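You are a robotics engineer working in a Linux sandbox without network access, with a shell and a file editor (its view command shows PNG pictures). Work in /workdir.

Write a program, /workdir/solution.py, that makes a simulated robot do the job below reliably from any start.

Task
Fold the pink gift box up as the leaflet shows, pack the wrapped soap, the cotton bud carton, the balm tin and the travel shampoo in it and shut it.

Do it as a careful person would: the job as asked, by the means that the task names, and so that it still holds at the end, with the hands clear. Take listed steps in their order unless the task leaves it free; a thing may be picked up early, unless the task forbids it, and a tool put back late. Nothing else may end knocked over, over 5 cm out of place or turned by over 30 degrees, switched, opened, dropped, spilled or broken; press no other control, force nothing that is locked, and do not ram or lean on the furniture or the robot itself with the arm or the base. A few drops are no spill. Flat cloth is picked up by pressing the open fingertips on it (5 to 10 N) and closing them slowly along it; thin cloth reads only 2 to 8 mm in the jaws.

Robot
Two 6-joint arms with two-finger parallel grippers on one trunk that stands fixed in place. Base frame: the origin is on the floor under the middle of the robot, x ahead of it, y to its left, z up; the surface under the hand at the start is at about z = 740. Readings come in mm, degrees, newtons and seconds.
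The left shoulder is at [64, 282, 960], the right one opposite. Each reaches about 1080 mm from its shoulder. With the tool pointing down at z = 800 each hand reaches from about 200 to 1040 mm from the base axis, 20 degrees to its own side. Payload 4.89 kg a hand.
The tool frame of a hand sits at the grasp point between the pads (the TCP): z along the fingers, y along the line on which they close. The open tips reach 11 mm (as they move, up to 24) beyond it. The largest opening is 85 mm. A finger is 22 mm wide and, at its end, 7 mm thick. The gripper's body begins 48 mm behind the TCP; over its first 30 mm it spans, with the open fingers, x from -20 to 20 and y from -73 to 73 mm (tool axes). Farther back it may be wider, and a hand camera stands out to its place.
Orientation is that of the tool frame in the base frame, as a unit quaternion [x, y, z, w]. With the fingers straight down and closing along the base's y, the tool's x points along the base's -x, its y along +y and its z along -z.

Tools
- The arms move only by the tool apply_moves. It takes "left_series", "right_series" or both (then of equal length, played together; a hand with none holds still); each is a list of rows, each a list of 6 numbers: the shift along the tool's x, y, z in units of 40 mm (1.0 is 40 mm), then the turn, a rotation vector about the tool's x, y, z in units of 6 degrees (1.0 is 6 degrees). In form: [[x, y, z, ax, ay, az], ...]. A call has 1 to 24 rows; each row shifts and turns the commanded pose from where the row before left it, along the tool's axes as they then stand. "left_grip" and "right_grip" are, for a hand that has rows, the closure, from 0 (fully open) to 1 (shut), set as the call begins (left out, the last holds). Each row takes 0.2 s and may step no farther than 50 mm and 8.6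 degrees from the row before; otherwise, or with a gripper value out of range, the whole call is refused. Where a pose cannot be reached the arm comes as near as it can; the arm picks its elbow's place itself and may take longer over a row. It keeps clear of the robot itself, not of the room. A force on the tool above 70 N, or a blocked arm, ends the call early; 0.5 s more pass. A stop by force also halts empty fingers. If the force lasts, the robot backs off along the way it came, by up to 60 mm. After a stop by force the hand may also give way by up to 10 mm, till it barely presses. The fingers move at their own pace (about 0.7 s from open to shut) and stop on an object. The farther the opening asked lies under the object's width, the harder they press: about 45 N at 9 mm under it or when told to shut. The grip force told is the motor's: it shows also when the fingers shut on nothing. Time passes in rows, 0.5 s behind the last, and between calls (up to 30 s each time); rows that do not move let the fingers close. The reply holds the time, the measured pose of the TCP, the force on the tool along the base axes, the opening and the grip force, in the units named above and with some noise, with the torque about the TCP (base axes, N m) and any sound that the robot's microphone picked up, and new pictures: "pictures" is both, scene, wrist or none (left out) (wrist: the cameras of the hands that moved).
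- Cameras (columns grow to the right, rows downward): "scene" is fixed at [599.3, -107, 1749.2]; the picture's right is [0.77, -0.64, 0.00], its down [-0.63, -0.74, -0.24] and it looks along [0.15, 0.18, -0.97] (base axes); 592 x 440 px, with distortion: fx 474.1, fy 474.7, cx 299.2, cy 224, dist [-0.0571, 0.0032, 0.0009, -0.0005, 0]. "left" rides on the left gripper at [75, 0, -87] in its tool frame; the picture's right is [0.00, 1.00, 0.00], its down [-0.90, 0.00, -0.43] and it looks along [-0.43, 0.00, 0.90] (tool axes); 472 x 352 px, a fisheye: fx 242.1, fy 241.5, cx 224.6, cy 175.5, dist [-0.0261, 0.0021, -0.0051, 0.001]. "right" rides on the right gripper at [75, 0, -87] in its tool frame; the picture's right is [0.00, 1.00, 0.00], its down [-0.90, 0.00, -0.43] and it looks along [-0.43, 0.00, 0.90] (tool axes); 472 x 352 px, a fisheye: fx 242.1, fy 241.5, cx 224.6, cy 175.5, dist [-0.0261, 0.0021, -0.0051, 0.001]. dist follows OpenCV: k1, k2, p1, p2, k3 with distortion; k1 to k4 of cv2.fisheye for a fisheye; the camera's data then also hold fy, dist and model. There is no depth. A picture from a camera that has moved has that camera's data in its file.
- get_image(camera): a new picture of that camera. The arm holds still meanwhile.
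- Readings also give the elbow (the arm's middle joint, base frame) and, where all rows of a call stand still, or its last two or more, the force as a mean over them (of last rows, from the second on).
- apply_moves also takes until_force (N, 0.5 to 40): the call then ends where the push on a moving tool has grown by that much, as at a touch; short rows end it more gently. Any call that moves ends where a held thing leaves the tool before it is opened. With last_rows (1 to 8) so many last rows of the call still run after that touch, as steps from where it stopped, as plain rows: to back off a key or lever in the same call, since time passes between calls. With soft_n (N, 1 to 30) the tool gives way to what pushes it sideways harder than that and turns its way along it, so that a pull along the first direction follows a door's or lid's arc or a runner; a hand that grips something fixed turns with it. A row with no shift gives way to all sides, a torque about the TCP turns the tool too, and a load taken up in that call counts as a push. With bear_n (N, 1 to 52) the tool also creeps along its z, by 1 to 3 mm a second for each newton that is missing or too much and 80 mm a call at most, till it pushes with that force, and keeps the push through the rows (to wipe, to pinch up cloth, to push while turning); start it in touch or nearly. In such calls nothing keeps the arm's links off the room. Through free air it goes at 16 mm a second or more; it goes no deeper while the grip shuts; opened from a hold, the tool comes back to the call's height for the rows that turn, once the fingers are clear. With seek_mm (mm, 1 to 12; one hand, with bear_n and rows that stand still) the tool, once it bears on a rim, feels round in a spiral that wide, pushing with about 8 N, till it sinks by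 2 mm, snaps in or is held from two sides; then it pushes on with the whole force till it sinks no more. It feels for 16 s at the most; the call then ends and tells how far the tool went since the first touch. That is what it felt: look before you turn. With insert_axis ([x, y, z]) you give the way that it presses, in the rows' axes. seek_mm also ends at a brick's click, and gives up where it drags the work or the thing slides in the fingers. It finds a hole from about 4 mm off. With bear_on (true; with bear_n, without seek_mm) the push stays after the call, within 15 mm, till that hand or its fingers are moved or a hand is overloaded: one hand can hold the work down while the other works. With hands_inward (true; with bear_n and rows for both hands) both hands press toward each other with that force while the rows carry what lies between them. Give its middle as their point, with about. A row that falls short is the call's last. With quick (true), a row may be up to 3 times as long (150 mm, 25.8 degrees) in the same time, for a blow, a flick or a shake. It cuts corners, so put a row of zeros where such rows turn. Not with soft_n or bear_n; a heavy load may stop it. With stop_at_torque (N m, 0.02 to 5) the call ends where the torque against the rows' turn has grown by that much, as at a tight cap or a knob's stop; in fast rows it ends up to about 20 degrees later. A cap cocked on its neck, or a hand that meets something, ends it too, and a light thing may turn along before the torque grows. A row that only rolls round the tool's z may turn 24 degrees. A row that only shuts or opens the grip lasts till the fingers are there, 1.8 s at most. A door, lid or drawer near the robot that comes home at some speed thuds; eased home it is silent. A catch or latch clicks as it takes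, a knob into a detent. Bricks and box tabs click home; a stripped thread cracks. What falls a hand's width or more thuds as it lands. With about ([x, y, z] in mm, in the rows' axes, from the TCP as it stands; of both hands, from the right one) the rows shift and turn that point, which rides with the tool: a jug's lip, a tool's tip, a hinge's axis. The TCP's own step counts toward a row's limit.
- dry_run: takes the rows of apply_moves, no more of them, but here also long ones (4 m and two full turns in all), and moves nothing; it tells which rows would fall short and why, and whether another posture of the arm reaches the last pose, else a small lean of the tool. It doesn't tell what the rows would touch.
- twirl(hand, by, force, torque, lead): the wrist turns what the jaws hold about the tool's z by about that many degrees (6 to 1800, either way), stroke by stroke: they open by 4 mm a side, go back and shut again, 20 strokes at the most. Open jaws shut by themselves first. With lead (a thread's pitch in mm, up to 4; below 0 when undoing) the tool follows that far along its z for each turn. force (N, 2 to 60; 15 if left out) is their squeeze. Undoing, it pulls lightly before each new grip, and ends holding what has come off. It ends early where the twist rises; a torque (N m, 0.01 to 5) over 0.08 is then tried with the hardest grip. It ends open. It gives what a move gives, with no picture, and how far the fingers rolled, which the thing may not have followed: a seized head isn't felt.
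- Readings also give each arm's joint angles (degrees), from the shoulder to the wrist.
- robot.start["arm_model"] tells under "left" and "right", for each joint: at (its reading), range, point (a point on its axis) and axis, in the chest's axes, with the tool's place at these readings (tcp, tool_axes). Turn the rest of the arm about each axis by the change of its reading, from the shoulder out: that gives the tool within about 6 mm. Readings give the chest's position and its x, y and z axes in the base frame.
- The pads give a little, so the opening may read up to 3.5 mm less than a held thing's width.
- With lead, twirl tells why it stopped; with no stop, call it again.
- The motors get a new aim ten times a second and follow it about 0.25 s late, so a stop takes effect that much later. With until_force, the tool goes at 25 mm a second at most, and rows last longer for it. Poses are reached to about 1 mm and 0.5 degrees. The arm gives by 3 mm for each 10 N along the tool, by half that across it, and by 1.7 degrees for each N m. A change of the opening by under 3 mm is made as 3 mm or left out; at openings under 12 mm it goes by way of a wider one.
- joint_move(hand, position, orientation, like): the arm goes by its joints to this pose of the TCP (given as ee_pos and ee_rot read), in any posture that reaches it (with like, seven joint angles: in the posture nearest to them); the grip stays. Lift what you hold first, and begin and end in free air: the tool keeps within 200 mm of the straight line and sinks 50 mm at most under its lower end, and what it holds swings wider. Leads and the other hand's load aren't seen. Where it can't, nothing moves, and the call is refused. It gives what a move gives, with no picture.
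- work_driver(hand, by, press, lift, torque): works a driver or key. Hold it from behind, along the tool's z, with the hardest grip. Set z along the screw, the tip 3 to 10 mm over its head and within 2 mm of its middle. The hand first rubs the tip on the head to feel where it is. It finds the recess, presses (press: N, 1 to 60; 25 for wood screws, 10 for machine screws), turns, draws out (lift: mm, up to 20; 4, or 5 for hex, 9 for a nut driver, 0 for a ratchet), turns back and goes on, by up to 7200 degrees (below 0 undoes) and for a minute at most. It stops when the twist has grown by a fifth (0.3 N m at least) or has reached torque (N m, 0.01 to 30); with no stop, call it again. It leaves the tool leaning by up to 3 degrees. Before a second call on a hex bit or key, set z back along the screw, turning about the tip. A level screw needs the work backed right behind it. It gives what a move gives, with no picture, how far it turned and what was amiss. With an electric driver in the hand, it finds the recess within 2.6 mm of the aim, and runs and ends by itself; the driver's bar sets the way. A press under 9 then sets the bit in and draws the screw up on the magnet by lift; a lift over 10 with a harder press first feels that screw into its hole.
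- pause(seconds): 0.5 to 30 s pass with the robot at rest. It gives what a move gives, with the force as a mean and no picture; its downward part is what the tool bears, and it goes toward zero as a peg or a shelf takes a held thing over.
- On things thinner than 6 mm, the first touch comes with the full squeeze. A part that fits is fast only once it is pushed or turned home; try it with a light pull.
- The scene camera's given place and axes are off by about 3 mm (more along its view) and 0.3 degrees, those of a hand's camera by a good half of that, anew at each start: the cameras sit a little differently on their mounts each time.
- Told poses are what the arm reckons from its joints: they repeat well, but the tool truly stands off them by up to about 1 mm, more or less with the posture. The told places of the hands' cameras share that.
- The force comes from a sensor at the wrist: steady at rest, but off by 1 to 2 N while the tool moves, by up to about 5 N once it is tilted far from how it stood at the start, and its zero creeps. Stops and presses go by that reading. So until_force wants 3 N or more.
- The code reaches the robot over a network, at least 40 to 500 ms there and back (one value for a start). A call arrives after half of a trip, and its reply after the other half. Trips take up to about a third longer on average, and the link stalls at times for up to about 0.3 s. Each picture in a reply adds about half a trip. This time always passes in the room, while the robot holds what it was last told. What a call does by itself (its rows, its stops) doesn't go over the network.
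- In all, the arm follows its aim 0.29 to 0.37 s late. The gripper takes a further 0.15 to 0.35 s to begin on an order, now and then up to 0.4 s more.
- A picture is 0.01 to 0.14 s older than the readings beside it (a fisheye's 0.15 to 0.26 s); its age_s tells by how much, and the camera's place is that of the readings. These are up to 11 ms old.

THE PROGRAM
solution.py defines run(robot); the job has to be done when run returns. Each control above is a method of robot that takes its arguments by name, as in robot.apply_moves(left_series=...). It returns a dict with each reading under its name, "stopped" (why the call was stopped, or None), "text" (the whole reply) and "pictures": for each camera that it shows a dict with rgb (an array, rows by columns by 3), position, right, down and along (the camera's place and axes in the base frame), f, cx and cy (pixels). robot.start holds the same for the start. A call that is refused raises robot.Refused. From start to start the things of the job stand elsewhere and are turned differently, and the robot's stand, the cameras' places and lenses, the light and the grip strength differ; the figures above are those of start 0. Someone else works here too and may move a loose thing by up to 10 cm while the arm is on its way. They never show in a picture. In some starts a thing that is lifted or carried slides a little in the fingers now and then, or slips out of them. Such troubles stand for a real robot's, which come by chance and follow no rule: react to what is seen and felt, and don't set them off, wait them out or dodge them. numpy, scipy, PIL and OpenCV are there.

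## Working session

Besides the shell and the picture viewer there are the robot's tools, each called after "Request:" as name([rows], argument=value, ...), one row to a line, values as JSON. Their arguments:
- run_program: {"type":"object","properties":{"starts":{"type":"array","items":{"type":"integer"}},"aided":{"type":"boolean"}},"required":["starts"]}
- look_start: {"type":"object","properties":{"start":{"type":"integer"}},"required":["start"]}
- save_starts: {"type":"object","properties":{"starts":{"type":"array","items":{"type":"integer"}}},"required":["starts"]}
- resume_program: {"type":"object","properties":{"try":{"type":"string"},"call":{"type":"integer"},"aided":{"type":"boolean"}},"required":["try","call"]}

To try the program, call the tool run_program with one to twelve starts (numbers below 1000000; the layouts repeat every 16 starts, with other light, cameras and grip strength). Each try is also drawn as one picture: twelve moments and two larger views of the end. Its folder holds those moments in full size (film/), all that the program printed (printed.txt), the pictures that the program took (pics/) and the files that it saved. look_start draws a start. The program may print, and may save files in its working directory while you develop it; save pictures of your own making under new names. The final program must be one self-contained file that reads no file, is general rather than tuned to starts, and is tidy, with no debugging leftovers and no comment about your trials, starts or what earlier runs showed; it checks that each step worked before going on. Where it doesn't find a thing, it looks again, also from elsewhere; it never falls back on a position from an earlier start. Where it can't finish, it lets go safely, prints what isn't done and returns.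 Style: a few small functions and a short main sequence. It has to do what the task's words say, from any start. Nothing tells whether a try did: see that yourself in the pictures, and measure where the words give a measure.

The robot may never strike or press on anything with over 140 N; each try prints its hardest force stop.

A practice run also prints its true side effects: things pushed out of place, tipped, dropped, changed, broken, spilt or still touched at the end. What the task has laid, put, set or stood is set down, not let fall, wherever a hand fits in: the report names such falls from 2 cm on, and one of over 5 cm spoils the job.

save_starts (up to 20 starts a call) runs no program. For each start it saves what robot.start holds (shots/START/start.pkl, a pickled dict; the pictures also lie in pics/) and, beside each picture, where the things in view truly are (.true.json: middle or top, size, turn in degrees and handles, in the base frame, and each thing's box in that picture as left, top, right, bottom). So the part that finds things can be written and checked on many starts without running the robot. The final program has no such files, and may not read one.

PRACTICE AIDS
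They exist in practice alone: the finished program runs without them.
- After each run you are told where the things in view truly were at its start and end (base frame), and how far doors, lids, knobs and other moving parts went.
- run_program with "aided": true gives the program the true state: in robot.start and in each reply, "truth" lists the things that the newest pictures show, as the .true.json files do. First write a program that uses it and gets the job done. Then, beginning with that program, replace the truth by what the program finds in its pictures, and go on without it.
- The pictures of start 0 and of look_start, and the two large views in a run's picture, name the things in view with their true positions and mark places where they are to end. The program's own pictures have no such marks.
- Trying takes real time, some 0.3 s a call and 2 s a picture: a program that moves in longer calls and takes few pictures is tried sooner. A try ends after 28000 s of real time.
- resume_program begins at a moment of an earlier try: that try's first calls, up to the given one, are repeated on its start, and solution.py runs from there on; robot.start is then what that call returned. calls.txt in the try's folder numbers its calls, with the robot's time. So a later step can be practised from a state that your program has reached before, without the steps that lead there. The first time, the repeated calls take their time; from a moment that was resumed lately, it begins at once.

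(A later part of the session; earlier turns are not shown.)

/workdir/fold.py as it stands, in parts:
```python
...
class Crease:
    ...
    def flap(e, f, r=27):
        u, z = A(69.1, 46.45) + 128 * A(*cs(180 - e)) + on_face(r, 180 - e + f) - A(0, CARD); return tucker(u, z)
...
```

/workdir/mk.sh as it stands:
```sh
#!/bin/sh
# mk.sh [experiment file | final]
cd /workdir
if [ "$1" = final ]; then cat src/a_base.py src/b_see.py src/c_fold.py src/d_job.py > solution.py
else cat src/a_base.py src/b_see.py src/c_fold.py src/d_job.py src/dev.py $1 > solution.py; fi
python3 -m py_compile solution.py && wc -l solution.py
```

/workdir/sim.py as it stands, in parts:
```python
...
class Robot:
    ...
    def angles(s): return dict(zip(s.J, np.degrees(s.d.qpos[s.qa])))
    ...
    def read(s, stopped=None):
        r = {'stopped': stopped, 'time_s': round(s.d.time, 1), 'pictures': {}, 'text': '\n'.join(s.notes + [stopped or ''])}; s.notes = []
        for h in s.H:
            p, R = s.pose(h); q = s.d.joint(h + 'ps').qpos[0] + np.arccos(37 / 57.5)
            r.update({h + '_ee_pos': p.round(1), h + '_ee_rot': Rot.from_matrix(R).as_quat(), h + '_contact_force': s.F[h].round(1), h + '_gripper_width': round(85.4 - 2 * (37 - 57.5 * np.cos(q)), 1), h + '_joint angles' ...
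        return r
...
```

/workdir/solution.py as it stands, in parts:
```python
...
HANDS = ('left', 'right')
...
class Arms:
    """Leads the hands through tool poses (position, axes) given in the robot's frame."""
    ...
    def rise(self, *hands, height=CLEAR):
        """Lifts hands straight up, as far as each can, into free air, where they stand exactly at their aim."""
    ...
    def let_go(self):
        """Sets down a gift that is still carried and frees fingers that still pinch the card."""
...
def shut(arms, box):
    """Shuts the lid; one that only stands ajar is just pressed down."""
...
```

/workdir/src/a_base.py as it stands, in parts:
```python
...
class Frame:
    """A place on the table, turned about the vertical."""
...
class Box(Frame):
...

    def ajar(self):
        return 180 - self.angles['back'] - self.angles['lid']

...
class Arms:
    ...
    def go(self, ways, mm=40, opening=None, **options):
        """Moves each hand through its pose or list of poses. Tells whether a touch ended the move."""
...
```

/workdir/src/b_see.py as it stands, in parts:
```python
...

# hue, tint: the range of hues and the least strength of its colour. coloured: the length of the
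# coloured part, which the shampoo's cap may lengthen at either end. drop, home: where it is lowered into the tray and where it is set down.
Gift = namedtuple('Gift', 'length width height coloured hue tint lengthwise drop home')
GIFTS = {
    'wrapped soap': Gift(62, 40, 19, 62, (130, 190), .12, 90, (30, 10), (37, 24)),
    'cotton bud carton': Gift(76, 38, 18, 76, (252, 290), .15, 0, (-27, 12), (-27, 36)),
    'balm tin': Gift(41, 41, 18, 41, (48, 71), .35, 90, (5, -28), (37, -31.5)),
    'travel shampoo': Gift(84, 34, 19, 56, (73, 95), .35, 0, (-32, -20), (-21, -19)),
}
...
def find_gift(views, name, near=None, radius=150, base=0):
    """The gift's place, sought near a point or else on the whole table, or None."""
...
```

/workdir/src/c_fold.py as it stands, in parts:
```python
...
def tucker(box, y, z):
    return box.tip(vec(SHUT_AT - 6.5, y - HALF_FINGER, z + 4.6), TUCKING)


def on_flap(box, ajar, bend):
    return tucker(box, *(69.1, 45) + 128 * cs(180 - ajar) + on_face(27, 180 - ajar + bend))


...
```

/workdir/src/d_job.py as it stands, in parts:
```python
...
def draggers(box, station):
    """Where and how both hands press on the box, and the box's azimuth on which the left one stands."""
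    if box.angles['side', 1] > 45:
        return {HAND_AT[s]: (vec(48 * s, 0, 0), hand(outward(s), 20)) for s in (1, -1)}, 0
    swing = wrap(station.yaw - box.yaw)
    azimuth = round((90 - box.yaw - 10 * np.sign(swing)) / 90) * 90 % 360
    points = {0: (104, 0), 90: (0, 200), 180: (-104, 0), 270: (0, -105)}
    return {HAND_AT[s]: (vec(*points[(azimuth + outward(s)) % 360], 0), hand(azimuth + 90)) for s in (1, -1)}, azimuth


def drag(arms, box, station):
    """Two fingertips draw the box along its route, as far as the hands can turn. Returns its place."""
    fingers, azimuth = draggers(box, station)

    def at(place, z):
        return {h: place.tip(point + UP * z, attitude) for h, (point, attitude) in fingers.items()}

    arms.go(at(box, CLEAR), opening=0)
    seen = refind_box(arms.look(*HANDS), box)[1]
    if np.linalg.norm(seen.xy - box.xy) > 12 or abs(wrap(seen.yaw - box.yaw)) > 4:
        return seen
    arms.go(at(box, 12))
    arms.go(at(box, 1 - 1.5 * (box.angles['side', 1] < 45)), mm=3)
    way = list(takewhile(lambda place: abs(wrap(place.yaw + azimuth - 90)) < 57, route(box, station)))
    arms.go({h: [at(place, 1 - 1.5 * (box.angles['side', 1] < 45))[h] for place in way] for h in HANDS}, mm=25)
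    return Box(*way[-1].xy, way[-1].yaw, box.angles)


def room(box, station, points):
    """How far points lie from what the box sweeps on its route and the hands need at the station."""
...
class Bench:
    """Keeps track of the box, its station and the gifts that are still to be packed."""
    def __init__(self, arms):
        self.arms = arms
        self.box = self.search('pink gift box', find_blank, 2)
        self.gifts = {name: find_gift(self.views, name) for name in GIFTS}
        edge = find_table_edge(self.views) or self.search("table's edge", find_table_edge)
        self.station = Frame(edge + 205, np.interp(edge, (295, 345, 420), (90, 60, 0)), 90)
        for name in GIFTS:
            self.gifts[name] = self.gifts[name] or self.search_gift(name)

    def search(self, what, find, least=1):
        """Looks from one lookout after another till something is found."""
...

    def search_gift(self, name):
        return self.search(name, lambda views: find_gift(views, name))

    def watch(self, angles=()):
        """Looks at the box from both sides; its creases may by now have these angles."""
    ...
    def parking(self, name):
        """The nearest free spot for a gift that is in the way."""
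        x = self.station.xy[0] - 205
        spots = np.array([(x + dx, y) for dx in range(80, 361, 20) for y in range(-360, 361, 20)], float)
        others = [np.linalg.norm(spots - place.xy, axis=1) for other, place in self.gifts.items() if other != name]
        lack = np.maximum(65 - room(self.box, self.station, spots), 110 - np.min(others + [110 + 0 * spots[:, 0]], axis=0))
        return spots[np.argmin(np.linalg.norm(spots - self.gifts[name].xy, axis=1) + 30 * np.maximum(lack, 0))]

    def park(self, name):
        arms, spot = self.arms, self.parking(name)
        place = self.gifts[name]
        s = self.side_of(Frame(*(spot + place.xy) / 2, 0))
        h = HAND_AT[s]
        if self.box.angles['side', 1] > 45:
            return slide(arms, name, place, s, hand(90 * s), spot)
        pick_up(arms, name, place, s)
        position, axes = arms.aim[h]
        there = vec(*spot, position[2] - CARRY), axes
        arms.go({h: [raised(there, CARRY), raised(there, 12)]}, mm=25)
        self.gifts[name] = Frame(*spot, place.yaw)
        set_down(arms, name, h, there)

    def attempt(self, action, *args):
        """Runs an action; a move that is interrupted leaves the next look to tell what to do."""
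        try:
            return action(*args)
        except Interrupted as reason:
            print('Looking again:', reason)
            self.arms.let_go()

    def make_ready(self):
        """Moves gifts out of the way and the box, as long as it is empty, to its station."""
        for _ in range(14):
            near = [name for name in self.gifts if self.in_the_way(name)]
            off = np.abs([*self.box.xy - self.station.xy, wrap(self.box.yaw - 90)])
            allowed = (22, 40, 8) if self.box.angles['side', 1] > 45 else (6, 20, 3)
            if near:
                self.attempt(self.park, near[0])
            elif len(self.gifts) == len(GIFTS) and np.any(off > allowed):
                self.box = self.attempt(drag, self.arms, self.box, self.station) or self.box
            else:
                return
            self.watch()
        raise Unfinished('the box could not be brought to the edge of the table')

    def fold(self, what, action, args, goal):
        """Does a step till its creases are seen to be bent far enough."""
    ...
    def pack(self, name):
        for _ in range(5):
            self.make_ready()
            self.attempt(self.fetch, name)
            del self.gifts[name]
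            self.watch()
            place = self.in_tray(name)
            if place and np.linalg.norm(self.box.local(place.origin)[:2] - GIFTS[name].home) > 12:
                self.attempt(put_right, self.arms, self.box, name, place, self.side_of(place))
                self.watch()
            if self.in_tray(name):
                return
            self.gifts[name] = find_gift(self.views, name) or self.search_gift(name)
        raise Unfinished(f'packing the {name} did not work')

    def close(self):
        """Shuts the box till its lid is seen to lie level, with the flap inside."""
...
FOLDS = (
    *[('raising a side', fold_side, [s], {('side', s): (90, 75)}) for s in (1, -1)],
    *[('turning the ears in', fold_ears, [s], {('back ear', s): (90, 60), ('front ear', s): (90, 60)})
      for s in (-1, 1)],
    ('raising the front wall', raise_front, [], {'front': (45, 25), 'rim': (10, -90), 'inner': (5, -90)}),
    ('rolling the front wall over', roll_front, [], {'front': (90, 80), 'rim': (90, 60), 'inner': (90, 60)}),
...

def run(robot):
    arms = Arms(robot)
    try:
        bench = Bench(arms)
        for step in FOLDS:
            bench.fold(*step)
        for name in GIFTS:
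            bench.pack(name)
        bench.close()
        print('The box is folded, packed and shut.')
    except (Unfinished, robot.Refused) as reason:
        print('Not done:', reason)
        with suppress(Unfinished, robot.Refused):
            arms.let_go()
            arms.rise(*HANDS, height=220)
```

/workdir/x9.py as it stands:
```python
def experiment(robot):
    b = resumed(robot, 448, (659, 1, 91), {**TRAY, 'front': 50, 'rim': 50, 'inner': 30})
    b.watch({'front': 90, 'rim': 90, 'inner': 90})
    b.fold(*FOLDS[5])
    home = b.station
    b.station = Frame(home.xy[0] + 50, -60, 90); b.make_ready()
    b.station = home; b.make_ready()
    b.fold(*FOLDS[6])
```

```bash
cd /workdir && cat src/c_fold.py
```

```text
# ---------------------------------------------------------------- folding

class Crease:
    """A fold line of the flat card: a point on it, the azimuth of the free edge and its distance."""

    def __init__(self, x, y, azimuth, length):
        self.at, self.out, self.length = vec(x, y, 0), vec(*cs(azimuth), 0), length

    def point(self, u, z):
        return self.at + self.out * u + UP * z


def outward(s):
    return 90 - 90 * s


def on_face(radius, angle):
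    """The point (out, up) on the outer face of a panel that stands at this angle."""
    return radius * cs(angle) + HALF_CARD * (cs(angle - 90) + (0, 1))


def feel_edge(arms, box, h, crease, attitude, level, floor=0):
    """Feels for a panel's free edge. Returns the pose that puts the finger's face at (out, up)."""
    def finger(u, z):
        return box.tip(crease.point(u, z), attitude)

    arms.go({h: finger(crease.length + 19, level)})
    if not arms.go({h: finger(crease.length, level)}, mm=1.5, until_force=3.5):
        raise Interrupted('a finger missed the edge of the card')
    offset = (arms.aim[h][0] - finger(crease.length, 0)[0]) @ box.axes @ crease.out
    return lambda u, z: finger(u + offset, z + floor)


def arc(face, radius, top):
    return [face(*radius * cs(a)) for a in np.linspace(0, top, int(top / 4) + 1)]


def prise(arms, box, h, crease, attitude, top, angle, push):
    """Bends a flat panel up by friction at its edge, so that the edge then stays off the table."""
    length = crease.length
    beside = box.tip(crease.point(length + 19, 2), attitude)
    if angle > 20:
        arms.go({h: beside}, mm=20)
        return lambda u, z: box.tip(crease.point(u + HALF_FINGER, z), attitude)
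    arms.touch(h, beside)
    floor = arms.aim[h][0][2] - beside[0][2] + 2
    for radius in length - push - vec(0, 1.5, 3):
        face = feel_edge(arms, box, h, crease, attitude, floor + 1.2, floor)
        free = arms.force(h)
        bite = [face(length + 3, 0), face(length + 2, -1)] + [face(radius, -1)] * 2
        arms.go({h: bite + arc(face, radius, top)[1:]}, mm=3 + length / 50)
        caught = (arms.force(h) - free) @ box.axes @ crease.out > 3
        back = arc(face, length - 2.7, top)[:1:-1] if caught else [face(length + 6, 20)]
        arms.go({h: back + [face(length + 4, length / 8), face(length + 4, 0)]}, mm=8)
        if caught:
            return face
    raise Interrupted('the card slipped off the finger')


def fold_panel(arms, box, name, crease):
    """Folds a side or a wing right over and lets it spring back upright."""
    h, length = HAND_AT[name[1]], crease.length
    top = np.degrees(np.arcsin(17 / length))
    face = prise(arms, box, h, crease, hand(outward(name[1])), top, box.angles[name], 8.5)
    slope = [cs(a) * (length - 3.5, length) - (0, .13 * length) for a in np.linspace(7, 62, 10)]
    arms.go({h: [face(u, max(z, 0)) for u, z in slope]}, mm=5)
    arms.go({h: [face(*on_face(.76 * length, a)) for a in np.linspace(90, 161, 6)]}, mm=6)
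    arms.pause(8)
    back = [face(*on_face(.76 * length, a)) for a in np.linspace(161, 90, 4)]
    arms.go({h: back + [face(.6 * length, .76 * length)]}, mm=10)


def hold_base(arms, box, s, force):
    """The hand of side s gets ready while the other one presses the base down."""
    holder = box.tip(vec(-42 * s, 0, 6), hand(outward(-s), 20))
    arms.go({HAND_AT[s]: box.tip(vec(145 * s, 0, CLEAR), hand(outward(s))), HAND_AT[-s]: over(holder, CLEAR)},
            opening=0)
    arms.hold(HAND_AT[-s], holder, force)


def fold_side(arms, box, s):
    hold_base(arms, box, s, 47)
    fold_panel(arms, box, ('side', s), Crease(81.5 * s, 0, outward(s), 45))


def sweep_ear(arms, box, s, e, top, dwell):
    """Sweeps the back (e = 1) or front (e = -1) ear of an upright side inward."""
    h, attitude = HAND_AT[s], hand(outward(s) - 40 * s * e)

    def behind(angle, gap=0):
        cos, sin = cs(angle)
        normal = vec(s * cos, e * sin, 0)
        finger = np.abs(normal @ attitude[:, :2]) @ (HALF_FINGER, 8)
        on_ear = vec(81.5 * s - 38 * s * sin, 66 * e + 38 * e * cos, 16)
        return box.tip(on_ear + normal * (HALF_CARD + gap + finger), attitude)

    arms.go({h: [over(behind(-45, 20), 75), behind(-45, 20)]})
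    arms.go({h: [behind(a, max(0, 4 - a / 4)) for a in np.linspace(-45, top, 14)]}, mm=14)
    arms.pause(dwell)
    arms.go({h: [behind(a) for a in np.linspace(top, 70, 5)] + [behind(55, 12), over(behind(55, 12), 75)]}, mm=25)


def fold_ears(arms, box, s):
    hold_base(arms, box, s, 32)
    for name, e, top, dwell in (('back ear', 1, 165, 8), ('front ear', -1, 150, 4)):
        if box.angles[name, s] < 60:
            sweep_ear(arms, box, s, e, top, dwell)
    nudge = ((30, 75), (30, 28), (0, 28), (0, 28), (20, 28))
    arms.go({HAND_AT[s]: [box.tip(vec(s * (92.5 + u), 0, z), hand(outward(s))) for u, z in nudge]}, mm=25)


FRONT = Crease(15, -69.2, -90, 94.6)


def hold_for_front(arms, box, attitude):
    holder = box.tip(vec(-8, 35, 6), hand(150, 25, 125))
    arms.go({'left': box.tip(FRONT.point(113, CLEAR), attitude), 'right': over(holder, CLEAR)}, opening=0)
    arms.hold('right', holder, 32)


def raise_front(arms, box):
    hold_for_front(arms, box, hand(90))
    face = prise(arms, box, 'left', FRONT, hand(90), 30, 2 * box.angles['front'], 5.5)
    arms.go({'left': arc(face, 90, 55)}, mm=6)
    arms.go({'left': [face(30, 76), face(-4, 76)]}, mm=7)
    arms.pause(5)
    arms.go({'left': [face(30, 72), face(80, 60)]}, mm=15)


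def catch_front(arms, box):
    """Leaning jaws push a half-rolled front wall upright and close in over its inner wall."""
    high, low, upright = (box.tip(FRONT.point(u, z), hand(0, 24, -90), 42)
                          for u, z in ((26, 85), (26, 35), (-10, 38)))
    arms.go({'left': [high, low]}, mm=15, opening=42)
    arms.go({'left': upright}, mm=6)
    arms.go({'left': [upright] * 2}, opening=34)
    if arms.opening('left') > 37:
        raise Interrupted('a finger slipped off the inner wall')


def roll_front(arms, box):
    """Rolls the inner wall over the ears, pinches it to the front wall and presses its tabs home."""
    def outer(u, z, opening):
        return box.tip(FRONT.point(u - opening / 2, z), hand(0), opening)

    def inner(*places):
        return [outer(u + 34, z, 34) for u, z in places]

    hold_for_front(arms, box, hand(0))
    if box.angles['rim'] < 30:
        arms.go({'left': inner((88, 100), (88, 58))}, opening=34)
        arms.go({'left': inner((64, 58), (33, 72), (8, 80), (-6, 78), (-17, 69), (-23, 58), (-24, 49))}, mm=6)
    else:
        catch_front(arms, box)
    if arms.go({'left': inner((-25, 40), (-25, 30), (-24, 14))}, mm=5, until_force=25):
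        if arms.aim['left'][0][2] > outer(0, 24, 34)[0][2]:
            raise Interrupted('the inner wall is stuck')
    arms.go({'left': [outer(HALF_CARD, 14, 24)] * 2}, opening=22)
    lifting = ((14, 22), (15, 20), (16, 18), (17, 15), (18, 12), (20, 10), (20, 10))
    arms.go({'left': [outer(HALF_CARD, z, opening) for z, opening in lifting]}, opening=6)
    for z in range(22, 32, 2):
        arms.go({'left': [outer(HALF_CARD, z, 10)] * 3})
        if arms.opening('left') < 11.5:
            break
    if arms.opening('left') > 16:
        raise Interrupted('the inner wall did not come up against the front wall')
    arms.go({'left': [outer(HALF_CARD, z, 10) for z in (14, 11, 8, 8)]}, opening=2)
    arms.go({'left': arms.aim['left']}, opening=24)
    arms.rise('left', height=80)
    rim = box.tip(vec(0, -65, 50), hand(0))
    arms.go({'left': [over(rim, 80)] * 3}, opening=0)
    arms.hold('left', rim, 30)


def hold_tray(arms, box, s, waiting):
    """The hand of side s presses the base down while the other one goes to its waiting poses."""
    holder = box.tip(vec(30 * s, 0, 6), hand(90 - 135 * s, 25))
    arms.go({HAND_AT[s]: over(holder, CLEAR), HAND_AT[-s]: waiting}, opening=0)
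    arms.hold(HAND_AT[s], holder, 25)


def raise_back(arms, box):
    """A leaning finger under the overhanging edge of the lid swings back wall and lid up."""
    winged = box.angles['wing', -1] > 45
    edge, radii = (78.5, (163, 160)) if winged else (70.5, (175, 190))
    attitude = hand(0, 33, 180)

    def under(angle, out=0):
        u, z = on_face(np.interp(angle, (0, 90), radii), angle)
        overlap = np.interp(angle, (0, 90), (20, 30))
        return box.tip(vec(-edge - out, 77.1 + u, z) + attitude @ (-HALF_FINGER, 0, overlap), attitude)

    hold_tray(arms, box, 1, [box.tip(vec(-160, 140, 190), hand(90)), over(under(0, 35), CLEAR)])
    arms.go({'right': [under(-2, 35), under(-2)]}, mm=25)
    arms.go({'right': [under(a) for a in np.linspace(0, 45, 10)]}, mm=20)
    arms.go({'right': [under(a) for a in np.linspace(50, 96, 10)]}, mm=25)
    if winged:
        arms.pause(8)
    away = [under(25, 45), over(under(25, 45), 190), box.tip(vec(-160, 140, 190), hand(90))]
    arms.go({'right': [under(a) for a in np.linspace(85, 25, 7)] + away})


def lid_holder(box, s):
    return box.tip(vec(-20 * s, 167, 9), hand(outward(-s), 30, 90 + 110 * s))


def fold_flap(arms, box):
    """Presses the lid flat and folds the flap only part way: its spring is what holds the lid shut."""
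    attitude, flap = hand(90, 20, 180), Crease(20, 242.1, 90, 37)
    hold_tray(arms, box, -1, over(lid_holder(box, -1), 175))
    arms.hold('left', lid_holder(box, -1), 38)
    arms.rise('right', height=170)
    arms.go({'right': [box.tip(point, attitude) for point in (vec(-120, 280, 170), flap.point(57, 60))]})
    face = feel_edge(arms, box, 'right', flap, attitude, -8)
    arms.go({'right': [face(*cs(a) * (32.5, 37) - (0, 8)) for a in np.linspace(0, 62, 11)]}, mm=5)
    arms.go({'right': face(*on_face(25, 100))}, mm=6)
    arms.go({'right': [face(42, 28), face(42, 70)]}, mm=15)
    arms.go({'right': box.tip(vec(-125, 280, 70), hand(150))})


def fold_wing(arms, box, s):
    wing, holder = Crease(77 * s, 167, outward(s), 36.3), lid_holder(box, s)
    arms.go({HAND_AT[s]: box.tip(wing.point(55, CLEAR), hand(outward(s))), HAND_AT[-s]: over(holder, CLEAR)},
            opening=0)
    arms.hold(HAND_AT[-s], holder, 47)
    fold_panel(arms, box, ('wing', s), wing)


# ---------------------------------------------------------------- shutting

SHUT_AT = 35      # X at which both hands work on the lid
SHUT_OPENING = 78
TUCKING = hand(90, 35, 0)


def pusher(box, u, z, roll=90, lean=0):
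    """Shut fingers behind the back wall's crease, pushing forward."""
    return box.tip(vec(SHUT_AT, 69.1 + u + np.interp(roll, (90, 135, 180), (11, 13, 8)), z), hand(roll, lean, 90))


def on_lid(box, ajar, radius, roll, lean):
    return pusher(box, *on_face(radius, 180 - ajar) + (0, 45 - 8 * cs(lean)[1]), roll, lean)


def straddle(box, y, z, lean):
    """Open fingers, the rear one at (y, z) behind the back wall and the front one on the lid."""
    y, z = (y, z) + cs(180 - lean) * SHUT_OPENING / 2
    return box.tip(vec(SHUT_AT, y, z), hand(180, lean, 90), SHUT_OPENING)


def cage(box, ajar, y=70):
    return straddle(box, y, 37, ajar + np.degrees(np.arcsin(11 * cs(ajar)[0] / SHUT_OPENING)))


def tucker(box, y, z):
    return box.tip(vec(SHUT_AT - 6.5, y - HALF_FINGER, z + 4.6), TUCKING)


def on_flap(box, ajar, bend):
    return tucker(box, *(69.1, 45) + 128 * cs(180 - ajar) + on_face(27, 180 - ajar + bend))


def bring_lid_over(arms, box):
    """The left hand holds the tray's corner while the right one swings the lid forward and cages it."""
    corner = box.tip(vec(64, -66, 52), TUCKING)
    arms.go({'left': over(corner, 150), 'right': [box.tip(vec(-130, 234, 200), hand(110)), pusher(box, 165, 200)]},
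            opening=0)
    arms.hold('left', corner, 22)
    swing = [pusher(box, *172 * cs(a) - (0, 13)) for a in np.linspace(35, 90, 10)]
    arms.go({'right': [pusher(box, 165, 85)] + swing}, mm=25)
    keys = [*np.linspace((90, 110, 90, 0), (65, 100, 90, 0), 4), *np.linspace((60, 95, 105, 4), (36, 72, 180, 26), 7)]
    arms.go({'right': [on_lid(box, *key) for key in keys]}, mm=14)
    arms.go({'right': [straddle(box, 80, 58, 26)] * 2}, mm=8, opening=SHUT_OPENING)
    arms.go({'right': [cage(box, 30, 80), cage(box, 30, 72)]}, mm=8)


def tuck_flap(arms, box):
    """The left hand tucks the flap in behind the front wall while the right one lowers the lid."""
    arms.go({'left': [raised(arms.aim['left'], 12), box.tip(vec(85, -110, 70), TUCKING)]})
    arms.rise('left')
    arms.go({'left': tucker(box, -72, 125), 'right': cage(box, 30)})
    way = {ajar: on_flap(box, ajar, bend) for ajar, bend in ((30, 40), (29, 55), (27, 70), (24, 85), (21, 100))}
    way.update({ajar: tucker(box, y, z) for ajar, y, z in ((19, -52.5, 62), (16, -54, 57), (13, -56, 54), (9, -59, 54))})
    arms.go({'left': list(way.values()), 'right': [cage(box, ajar) for ajar in way]}, mm=5)
    arms.go({'left': [tucker(box, -80, 62), tucker(box, -100, 110)]}, mm=15)


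def shut(arms, box):
    """Shuts the lid; one that only stands ajar is just pressed down."""
    if box.ajar() > 18:
        bring_lid_over(arms, box)
        tuck_flap(arms, box)
    else:
        arms.go({'left': stand_by(1), 'right': raised(cage(box, 18, 80), 60)}, opening=SHUT_OPENING)
        arms.go({'right': [cage(box, 18, 80), cage(box, 14)]}, mm=8)
    arms.go({'right': cage(box, 3)}, mm=5)
    arms.go({'right': cage(box, -1)}, mm=5, until_force=15)
    arms.pause(8)
    position, axes = arms.aim['right']
    arms.go({'right': (position + box.axes @ (0, 8, 12), axes)}, mm=3)
```

```bash
cd /workdir && cp -r src src_bak_043 && python3 - <<'E'
import re
p='src/d_job.py'; s=open(p).read()
def rep(a,b,n=1):
    global s
    assert s.count(a)==n,(a,s.count(a)); s=s.replace(a,b)
rep("""        self.gifts = {name: find_gift(self.views, name) for name in GIFTS}
        edge =""","""        edge =""")
rep("""        for name in GIFTS:
            self.gifts[name] = self.gifts[name] or self.search_gift(name)
""","""        self.gifts = {name: self.locate(name) for name in GIFTS}
""")
rep("""    def search_gift(self, name):
        return self.search(name, lambda views: find_gift(views, name))
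""","""    def locate(self, name):
        return find_gift(self.views, name) or self.search(name, lambda views: find_gift(views, name))
""")
rep("""            self.gifts[name] = find_gift(self.views, name) or self.search_gift(name)
""","""            self.gifts[name] = self.locate(name)
""")
rep("""        self.gifts[name] = Frame(*spot, place.yaw)
""","")
rep("""                self.attempt(self.park, near[0])
            elif len(self.gifts) == len(GIFTS) and np.any(off > allowed):
                self.box = self.attempt(drag, self.arms, self.box, self.station) or self.box
            else:
                return
            self.watch()
""","""                self.attempt(self.park, near[0])
                self.watch()
                self.gifts[near[0]] = self.locate(near[0])
            elif len(self.gifts) == len(GIFTS) and np.any(off > allowed):
                self.box = self.attempt(drag, self.arms, self.box, self.station) or self.box
                self.watch()
            else:
                return
""")
rep("""        others = [np.linalg.norm(spots - place.xy, axis=1) for other, place in self.gifts.items() if other != name]
        lack = np.maximum(65 - room(self.box, self.station, spots), 110 - np.min(others + [110 + 0 * spots[:, 0]], axis=0))
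        return spots[np.argmin(np.linalg.norm(spots - self.gifts[name].xy, axis=1) + 30 * np.maximum(lack, 0))]
""","""        distances = {gift: np.linalg.norm(spots - place.xy, axis=1) for gift, place in self.gifts.items()}
        way = distances.pop(name)
        lacks = [65 - room(self.box, self.station, spots)] + [110 - distance for distance in distances.values()]
        return spots[np.argmin(way + 30 * np.max(lacks, axis=0, initial=0))]
""")
rep("""    fingers, azimuth = draggers(box, station)

""","""    fingers, azimuth = draggers(box, station)
    pressed = 1 if box.is_tray() else -.5

""")
rep("""    arms.go(at(box, 1 - 1.5 * (box.angles['side', 1] < 45)), mm=3)""","""    arms.go(at(box, pressed), mm=3)""")
rep("""at(place, 1 - 1.5 * (box.angles['side', 1] < 45))[h]""","""at(place, pressed)[h]""")
rep("""    if box.angles['side', 1] > 45:
        return {""","""    if box.is_tray():
        return {""")
rep("""if self.box.angles['side', 1] > 45""","""if self.box.is_tray()""",2)
open(p,'w').write(s)
p='src/a_base.py'; s=open(p).read()
rep("""    def ajar(self):""","""    def is_tray(self):
        return self.angles['side', 1] > 45

    def ajar(self):""")
open(p,'w').write(s)
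p='src/b_see.py'; s=open(p).read()
rep("""# hue, tint: the range of hues and the least strength of its colour. coloured: the length of the
# coloured part, which the shampoo's cap may lengthen at either end. drop, home: where it is lowered into the tray and where it is set down.
""","""# coloured: the length of its coloured part. hue, tint: the range of hues and the least strength of
# that colour. lengthwise: its azimuth in the tray. drop, home: where in the tray it is lowered and
# where it ends, clear of the lid's wings and flap.
""")
open(p,'w').write(s)
p='src/c_fold.py'; s=open(p).read()
rep("""    way = {ajar: on_flap(box, ajar, bend) for ajar, bend in ((30, 40), (29, 55), (27, 70), (24, 85), (21, 100))}
    way.update({ajar: tucker(box, y, z) for ajar, y, z in ((19, -52.5, 62), (16, -54, 57), (13, -56, 54), (9, -59, 54))})
""","""    bending = ((30, 40), (29, 55), (27, 70), (24, 85), (21, 100))
    guiding = ((19, -52.5, 62), (16, -54, 57), (13, -56, 54), (9, -59, 54))
    way = {ajar: on_flap(box, ajar, bend) for ajar, bend in bending}
    way.update({ajar: tucker(box, y, z) for ajar, y, z in guiding})
""")
open(p,'w').write(s)
E
./mk.sh x9.py; awk 'length>118{print FILENAME": "FNR": "length}' src/[a-d]_*.py
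```

```text
1253 solution.py
```

Request:
resume_program(try="021_start1", call=180, aided=true)

```text
start 1: the program ran to its end; ended at 496 s after 110 calls; force stops 0; side effects: none; picture: runs/044_start1/film.png
truly, at the start (base frame, mm): pink gift box middle [762.0, 54.0, 741.0], turned 109.0 degrees; wrapped soap middle [646.0, 351.0, 749.0], turned -95.0 degrees; pink gift box inside top [760.0, 53.0, 743.0], turned 109.0 degrees; cotton bud carton middle [816.0, 398.0, 749.0], turned -90.0 degrees; balm tin middle [781.0, -297.0, 749.0], turned 160.0 degrees; travel shampoo middle [872.0, -137.0, 749.0], turned -43.0 degrees; pink gift box left lid wing middle [620.0, -93.0, 741.0], turned to 0.0 degrees (shut 90.0, open 0.0); pink gift box lid flap middle [515.0, -29.0, 741.0], turned to 0.0 degrees (shut 90.0, open 0.0); pink gift box lid middle [593.0, -3.0, 741.0], turned to 0.0 degrees (shut 90.0, open 0.0); pink gift box left back ear middle [709.0, -74.0, 741.0], turned to 0.0 degrees (shut 90.0, open 0.0); pink gift box right side middle [728.0, 153.0, 741.0], turned to 0.0 degrees (shut 90.0, open 0.0); pink gift box right back ear middle [642.0, 123.0, 741.0], turned to 0.0 degrees (shut 90.0, open 0.0); pink gift box back wall middle [675.0, 25.0, 741.0], turned to -0.0 degrees (shut 90.0, open 0.0); pink gift box right front ear middle [818.0, 183.0, 741.0], turned to -0.0 degrees (shut 90.0, open 0.0); pink gift box right lid wing middle [560.0, 85.0, 741.0], turned to 0.0 degrees (shut 90.0, open 0.0); pink gift box left side middle [795.0, -45.0, 741.0], turned to 0.0 degrees (shut 90.0, open 0.0)
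truly, at the end (base frame, mm): pink gift box middle [661.0, -3.0, 741.0], turned 91.0 degrees; wrapped soap middle [646.0, 351.0, 749.0], turned -95.0 degrees; pink gift box inside top [659.0, -3.0, 743.0], turned 91.0 degrees; cotton bud carton middle [816.0, 398.0, 749.0], turned -90.0 degrees; balm tin middle [781.0, -297.0, 749.0], turned 160.0 degrees; travel shampoo middle [661.0, -294.0, 749.0], turned -44.0 degrees; pink gift box left lid wing middle [502.0, -98.0, 807.0], turned to 0.0 degrees (shut 90.0, open 0.0); pink gift box right lid wing middle [500.0, 89.0, 807.0], turned to 0.0 degrees (shut 90.0, open 0.0); pink gift box right side middle [660.0, 79.0, 764.0], turned to 89.7 degrees (shut 90.0, open 0.0); pink gift box left side middle [662.0, -84.0, 764.0], turned to 89.7 degrees (shut 90.0, open 0.0); pink gift box left back ear middle [598.0, -60.0, 764.0], turned to 94.1 degrees (shut 90.0, open 0.0); pink gift box right back ear middle [597.0, 53.0, 764.0], turned to 95.1 degrees (shut 90.0, open 0.0); pink gift box lid middle [504.0, -4.0, 806.0], turned to 0.3 degrees (shut 90.0, open 0.0); pink gift box lid flap middle [437.0, -5.0, 854.0], turned to -0.0 degrees (shut 90.0, open 0.0); pink gift box back wall middle [574.0, -4.0, 755.0], turned to 35.7 degrees (shut 90.0, open 0.0); pink gift box wall top middle [727.0, -2.0, 786.0], turned to 94.6 degrees (shut 90.0, open 0.0)
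truly, parts that move: pink gift box left lid wing turns from 90 (shut) to 0 (open) degrees: 0 at the start, 0 to 0 on the way, 0 at the end; pink gift box lid flap turns from 90 (shut) to 0 (open) degrees: 0 at the start, 0 to 0 on the way, -0 at the end; pink gift box lid turns from 90 (shut) to 0 (open) degrees: 0 at the start, -0.2 to 13.6 on the way, 0.3 at the end; pink gift box left back ear turns from 90 (shut) to 0 (open) degrees: 0 at the start, 0 to 94.3 on the way, 94.1 at the end; pink gift box right side turns from 90 (shut) to 0 (open) degrees: 0 at the start, 0 to 90.6 on the way, 89.7 at the end; pink gift box right back ear turns from 90 (shut) to 0 (open) degrees: 0 at the start, 0 to 95.3 on the way, 95.1 at the end; pink gift box back wall turns from 90 (shut) to 0 (open) degrees: -0 at the start, -0 to 90.1 on the way, 35.7 at the end; pink gift box right front ear turns from 90 (shut) to 0 (open) degrees: -0 at the start, -0 to 90.1 on the way, 89.6 at the end
```

```bash
cd /workdir && cut -c1-200 runs/044_start1/log.txt
```

```text
[15] t=353 watch off[5.1 1.8 1.1] err[-2.9  0.8  0.1] be+=90/95 be-=90/94 fe+=90/88 fe-=90/88 s+=90/90 s-=90/90 inner=30/41
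[21] t=357 watch off[5.9 1.3 1. ] err[-2.1  0.3 -0. ] front=47/nan rim=59/nan inner=37/41
[21] > roll_front
   [40] note: heard: click, click
[47] t=402 watch off[6.5 1.9 1.4] err[-1.5 -0.1  0.4] front=88/89 rim=96/95 inner=97/84
[47] > park travel shampoo
   [50] see travel base0 [-3.2 -5.7 -1. ] (749.0, 1)
[61] t=423 watch off[-43.8  62.2   1.4] err[-1.8  0.2  0.4]
[67] > drag
[80] t=444 watch off[-0.9  5.1 -0.9] err[-1.9  1.1  0.1]
[80] > drag
[93] t=457 watch off[ 6.1 -2.6  0.7] err[-0.9  0.4 -0.3]
[93] > raise_back
[110] t=495 watch off[ 5.9 -1.9  0.7] err[-2.1  1.1 -0.3] back=36/36
real 339s
```

```bash
cd /workdir && python3 - <<'E'
p='src/d_job.py'; s=open(p).read()
i=s.index('def run(robot):')
s=s[:i]+'''def run(robot):
    arms = Arms(robot)
    to_do = ['fold the box', *(f'pack the {name}' for name in GIFTS), 'shut the box']
    try:
        bench = Bench(arms)
        for step in FOLDS:
            bench.fold(*step)
        to_do.pop(0)
        for name in GIFTS:
            bench.pack(name)
            to_do.pop(0)
        bench.close()
        print('The box is folded, packed and shut.')
    except (Unfinished, robot.Refused) as reason:
        print(f'Stopped: {reason}. Not done:', ', '.join(to_do))
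        with suppress(Unfinished, robot.Refused):
            arms.let_go()
            arms.rise(*HANDS, height=220)
'''
open(p,'w').write(s)
E
./mk.sh final; python3 - <<'E'
import ast,re,collections
src=open('/workdir/solution.py').read(); t=ast.parse(src)
cnt=collections.Counter(re.findall(r'[A-Za-z_]\w*',src))
for n in ast.walk(t):
    if isinstance(n,(ast.FunctionDef,ast.ClassDef)) and cnt[n.name]<2: print('unused',n.name)
    if isinstance(n,ast.FunctionDef):
        loads={m.id for m in ast.walk(n) if isinstance(m,ast.Name) and isinstance(m.ctx,ast.Load)}
        st={m.id for m in ast.walk(n) if isinstance(m,ast.Name) and isinstance(m.ctx,ast.Store)}|{a.arg for a in n.args.args}
        if st-loads-{'_','self'}: print(n.name,st-loads)
for n in t.body:
    if isinstance(n,ast.Assign):
        for x in n.targets:
            if cnt[x.id]<2: print('unused',x.id)
print([ (n.name,n.end_lineno-n.lineno+1) for n in ast.walk(t) if isinstance(n,ast.FunctionDef) and n.end_lineno-n.lineno>20])
E
tail -c 200 solution.py | cat -A | tail -3; grep -n -B3 -A1 '^# -----' solution.py | cat -A | cut -c1-60
```

```text
1127 solution.py
[('roll_front', 32), ('go', 22)]
        with suppress(Unfinished, robot.Refused):$
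            arms.let_go()$
            arms.rise(*HANDS, height=220)$
33-    """A move did not end as planned; the step may be tri
34-$
35-$
36:# -------------------------------------------------------
37-$
--$
157-        return outlines$
158-$
159-$
160:# ------------------------------------------------------
161-$
--$
271-        return self.robot.get_image(camera=camera)['pict
272-$
273-$
274:# ------------------------------------------------------
275-$
--$
447-    return min(found, key=lambda s: s[0])[1] if found el
448-$
449-$
450:# ------------------------------------------------------
451-$
--$
675-    fold_panel(arms, box, ('wing', s), wing)$
676-$
677-$
678:# ------------------------------------------------------
679-$
--$
751-    arms.go({'right': (position + box.axes @ (0, 8, 12),
752-$
753-$
754:# ------------------------------------------------------
755-$
--$
943-    stow(arms, box, name, s)$
944-$
945-$
946:# ------------------------------------------------------
947-$
```

```bash
cd /workdir && cp solution.py final_v1.py
```

```text
(no output)
```

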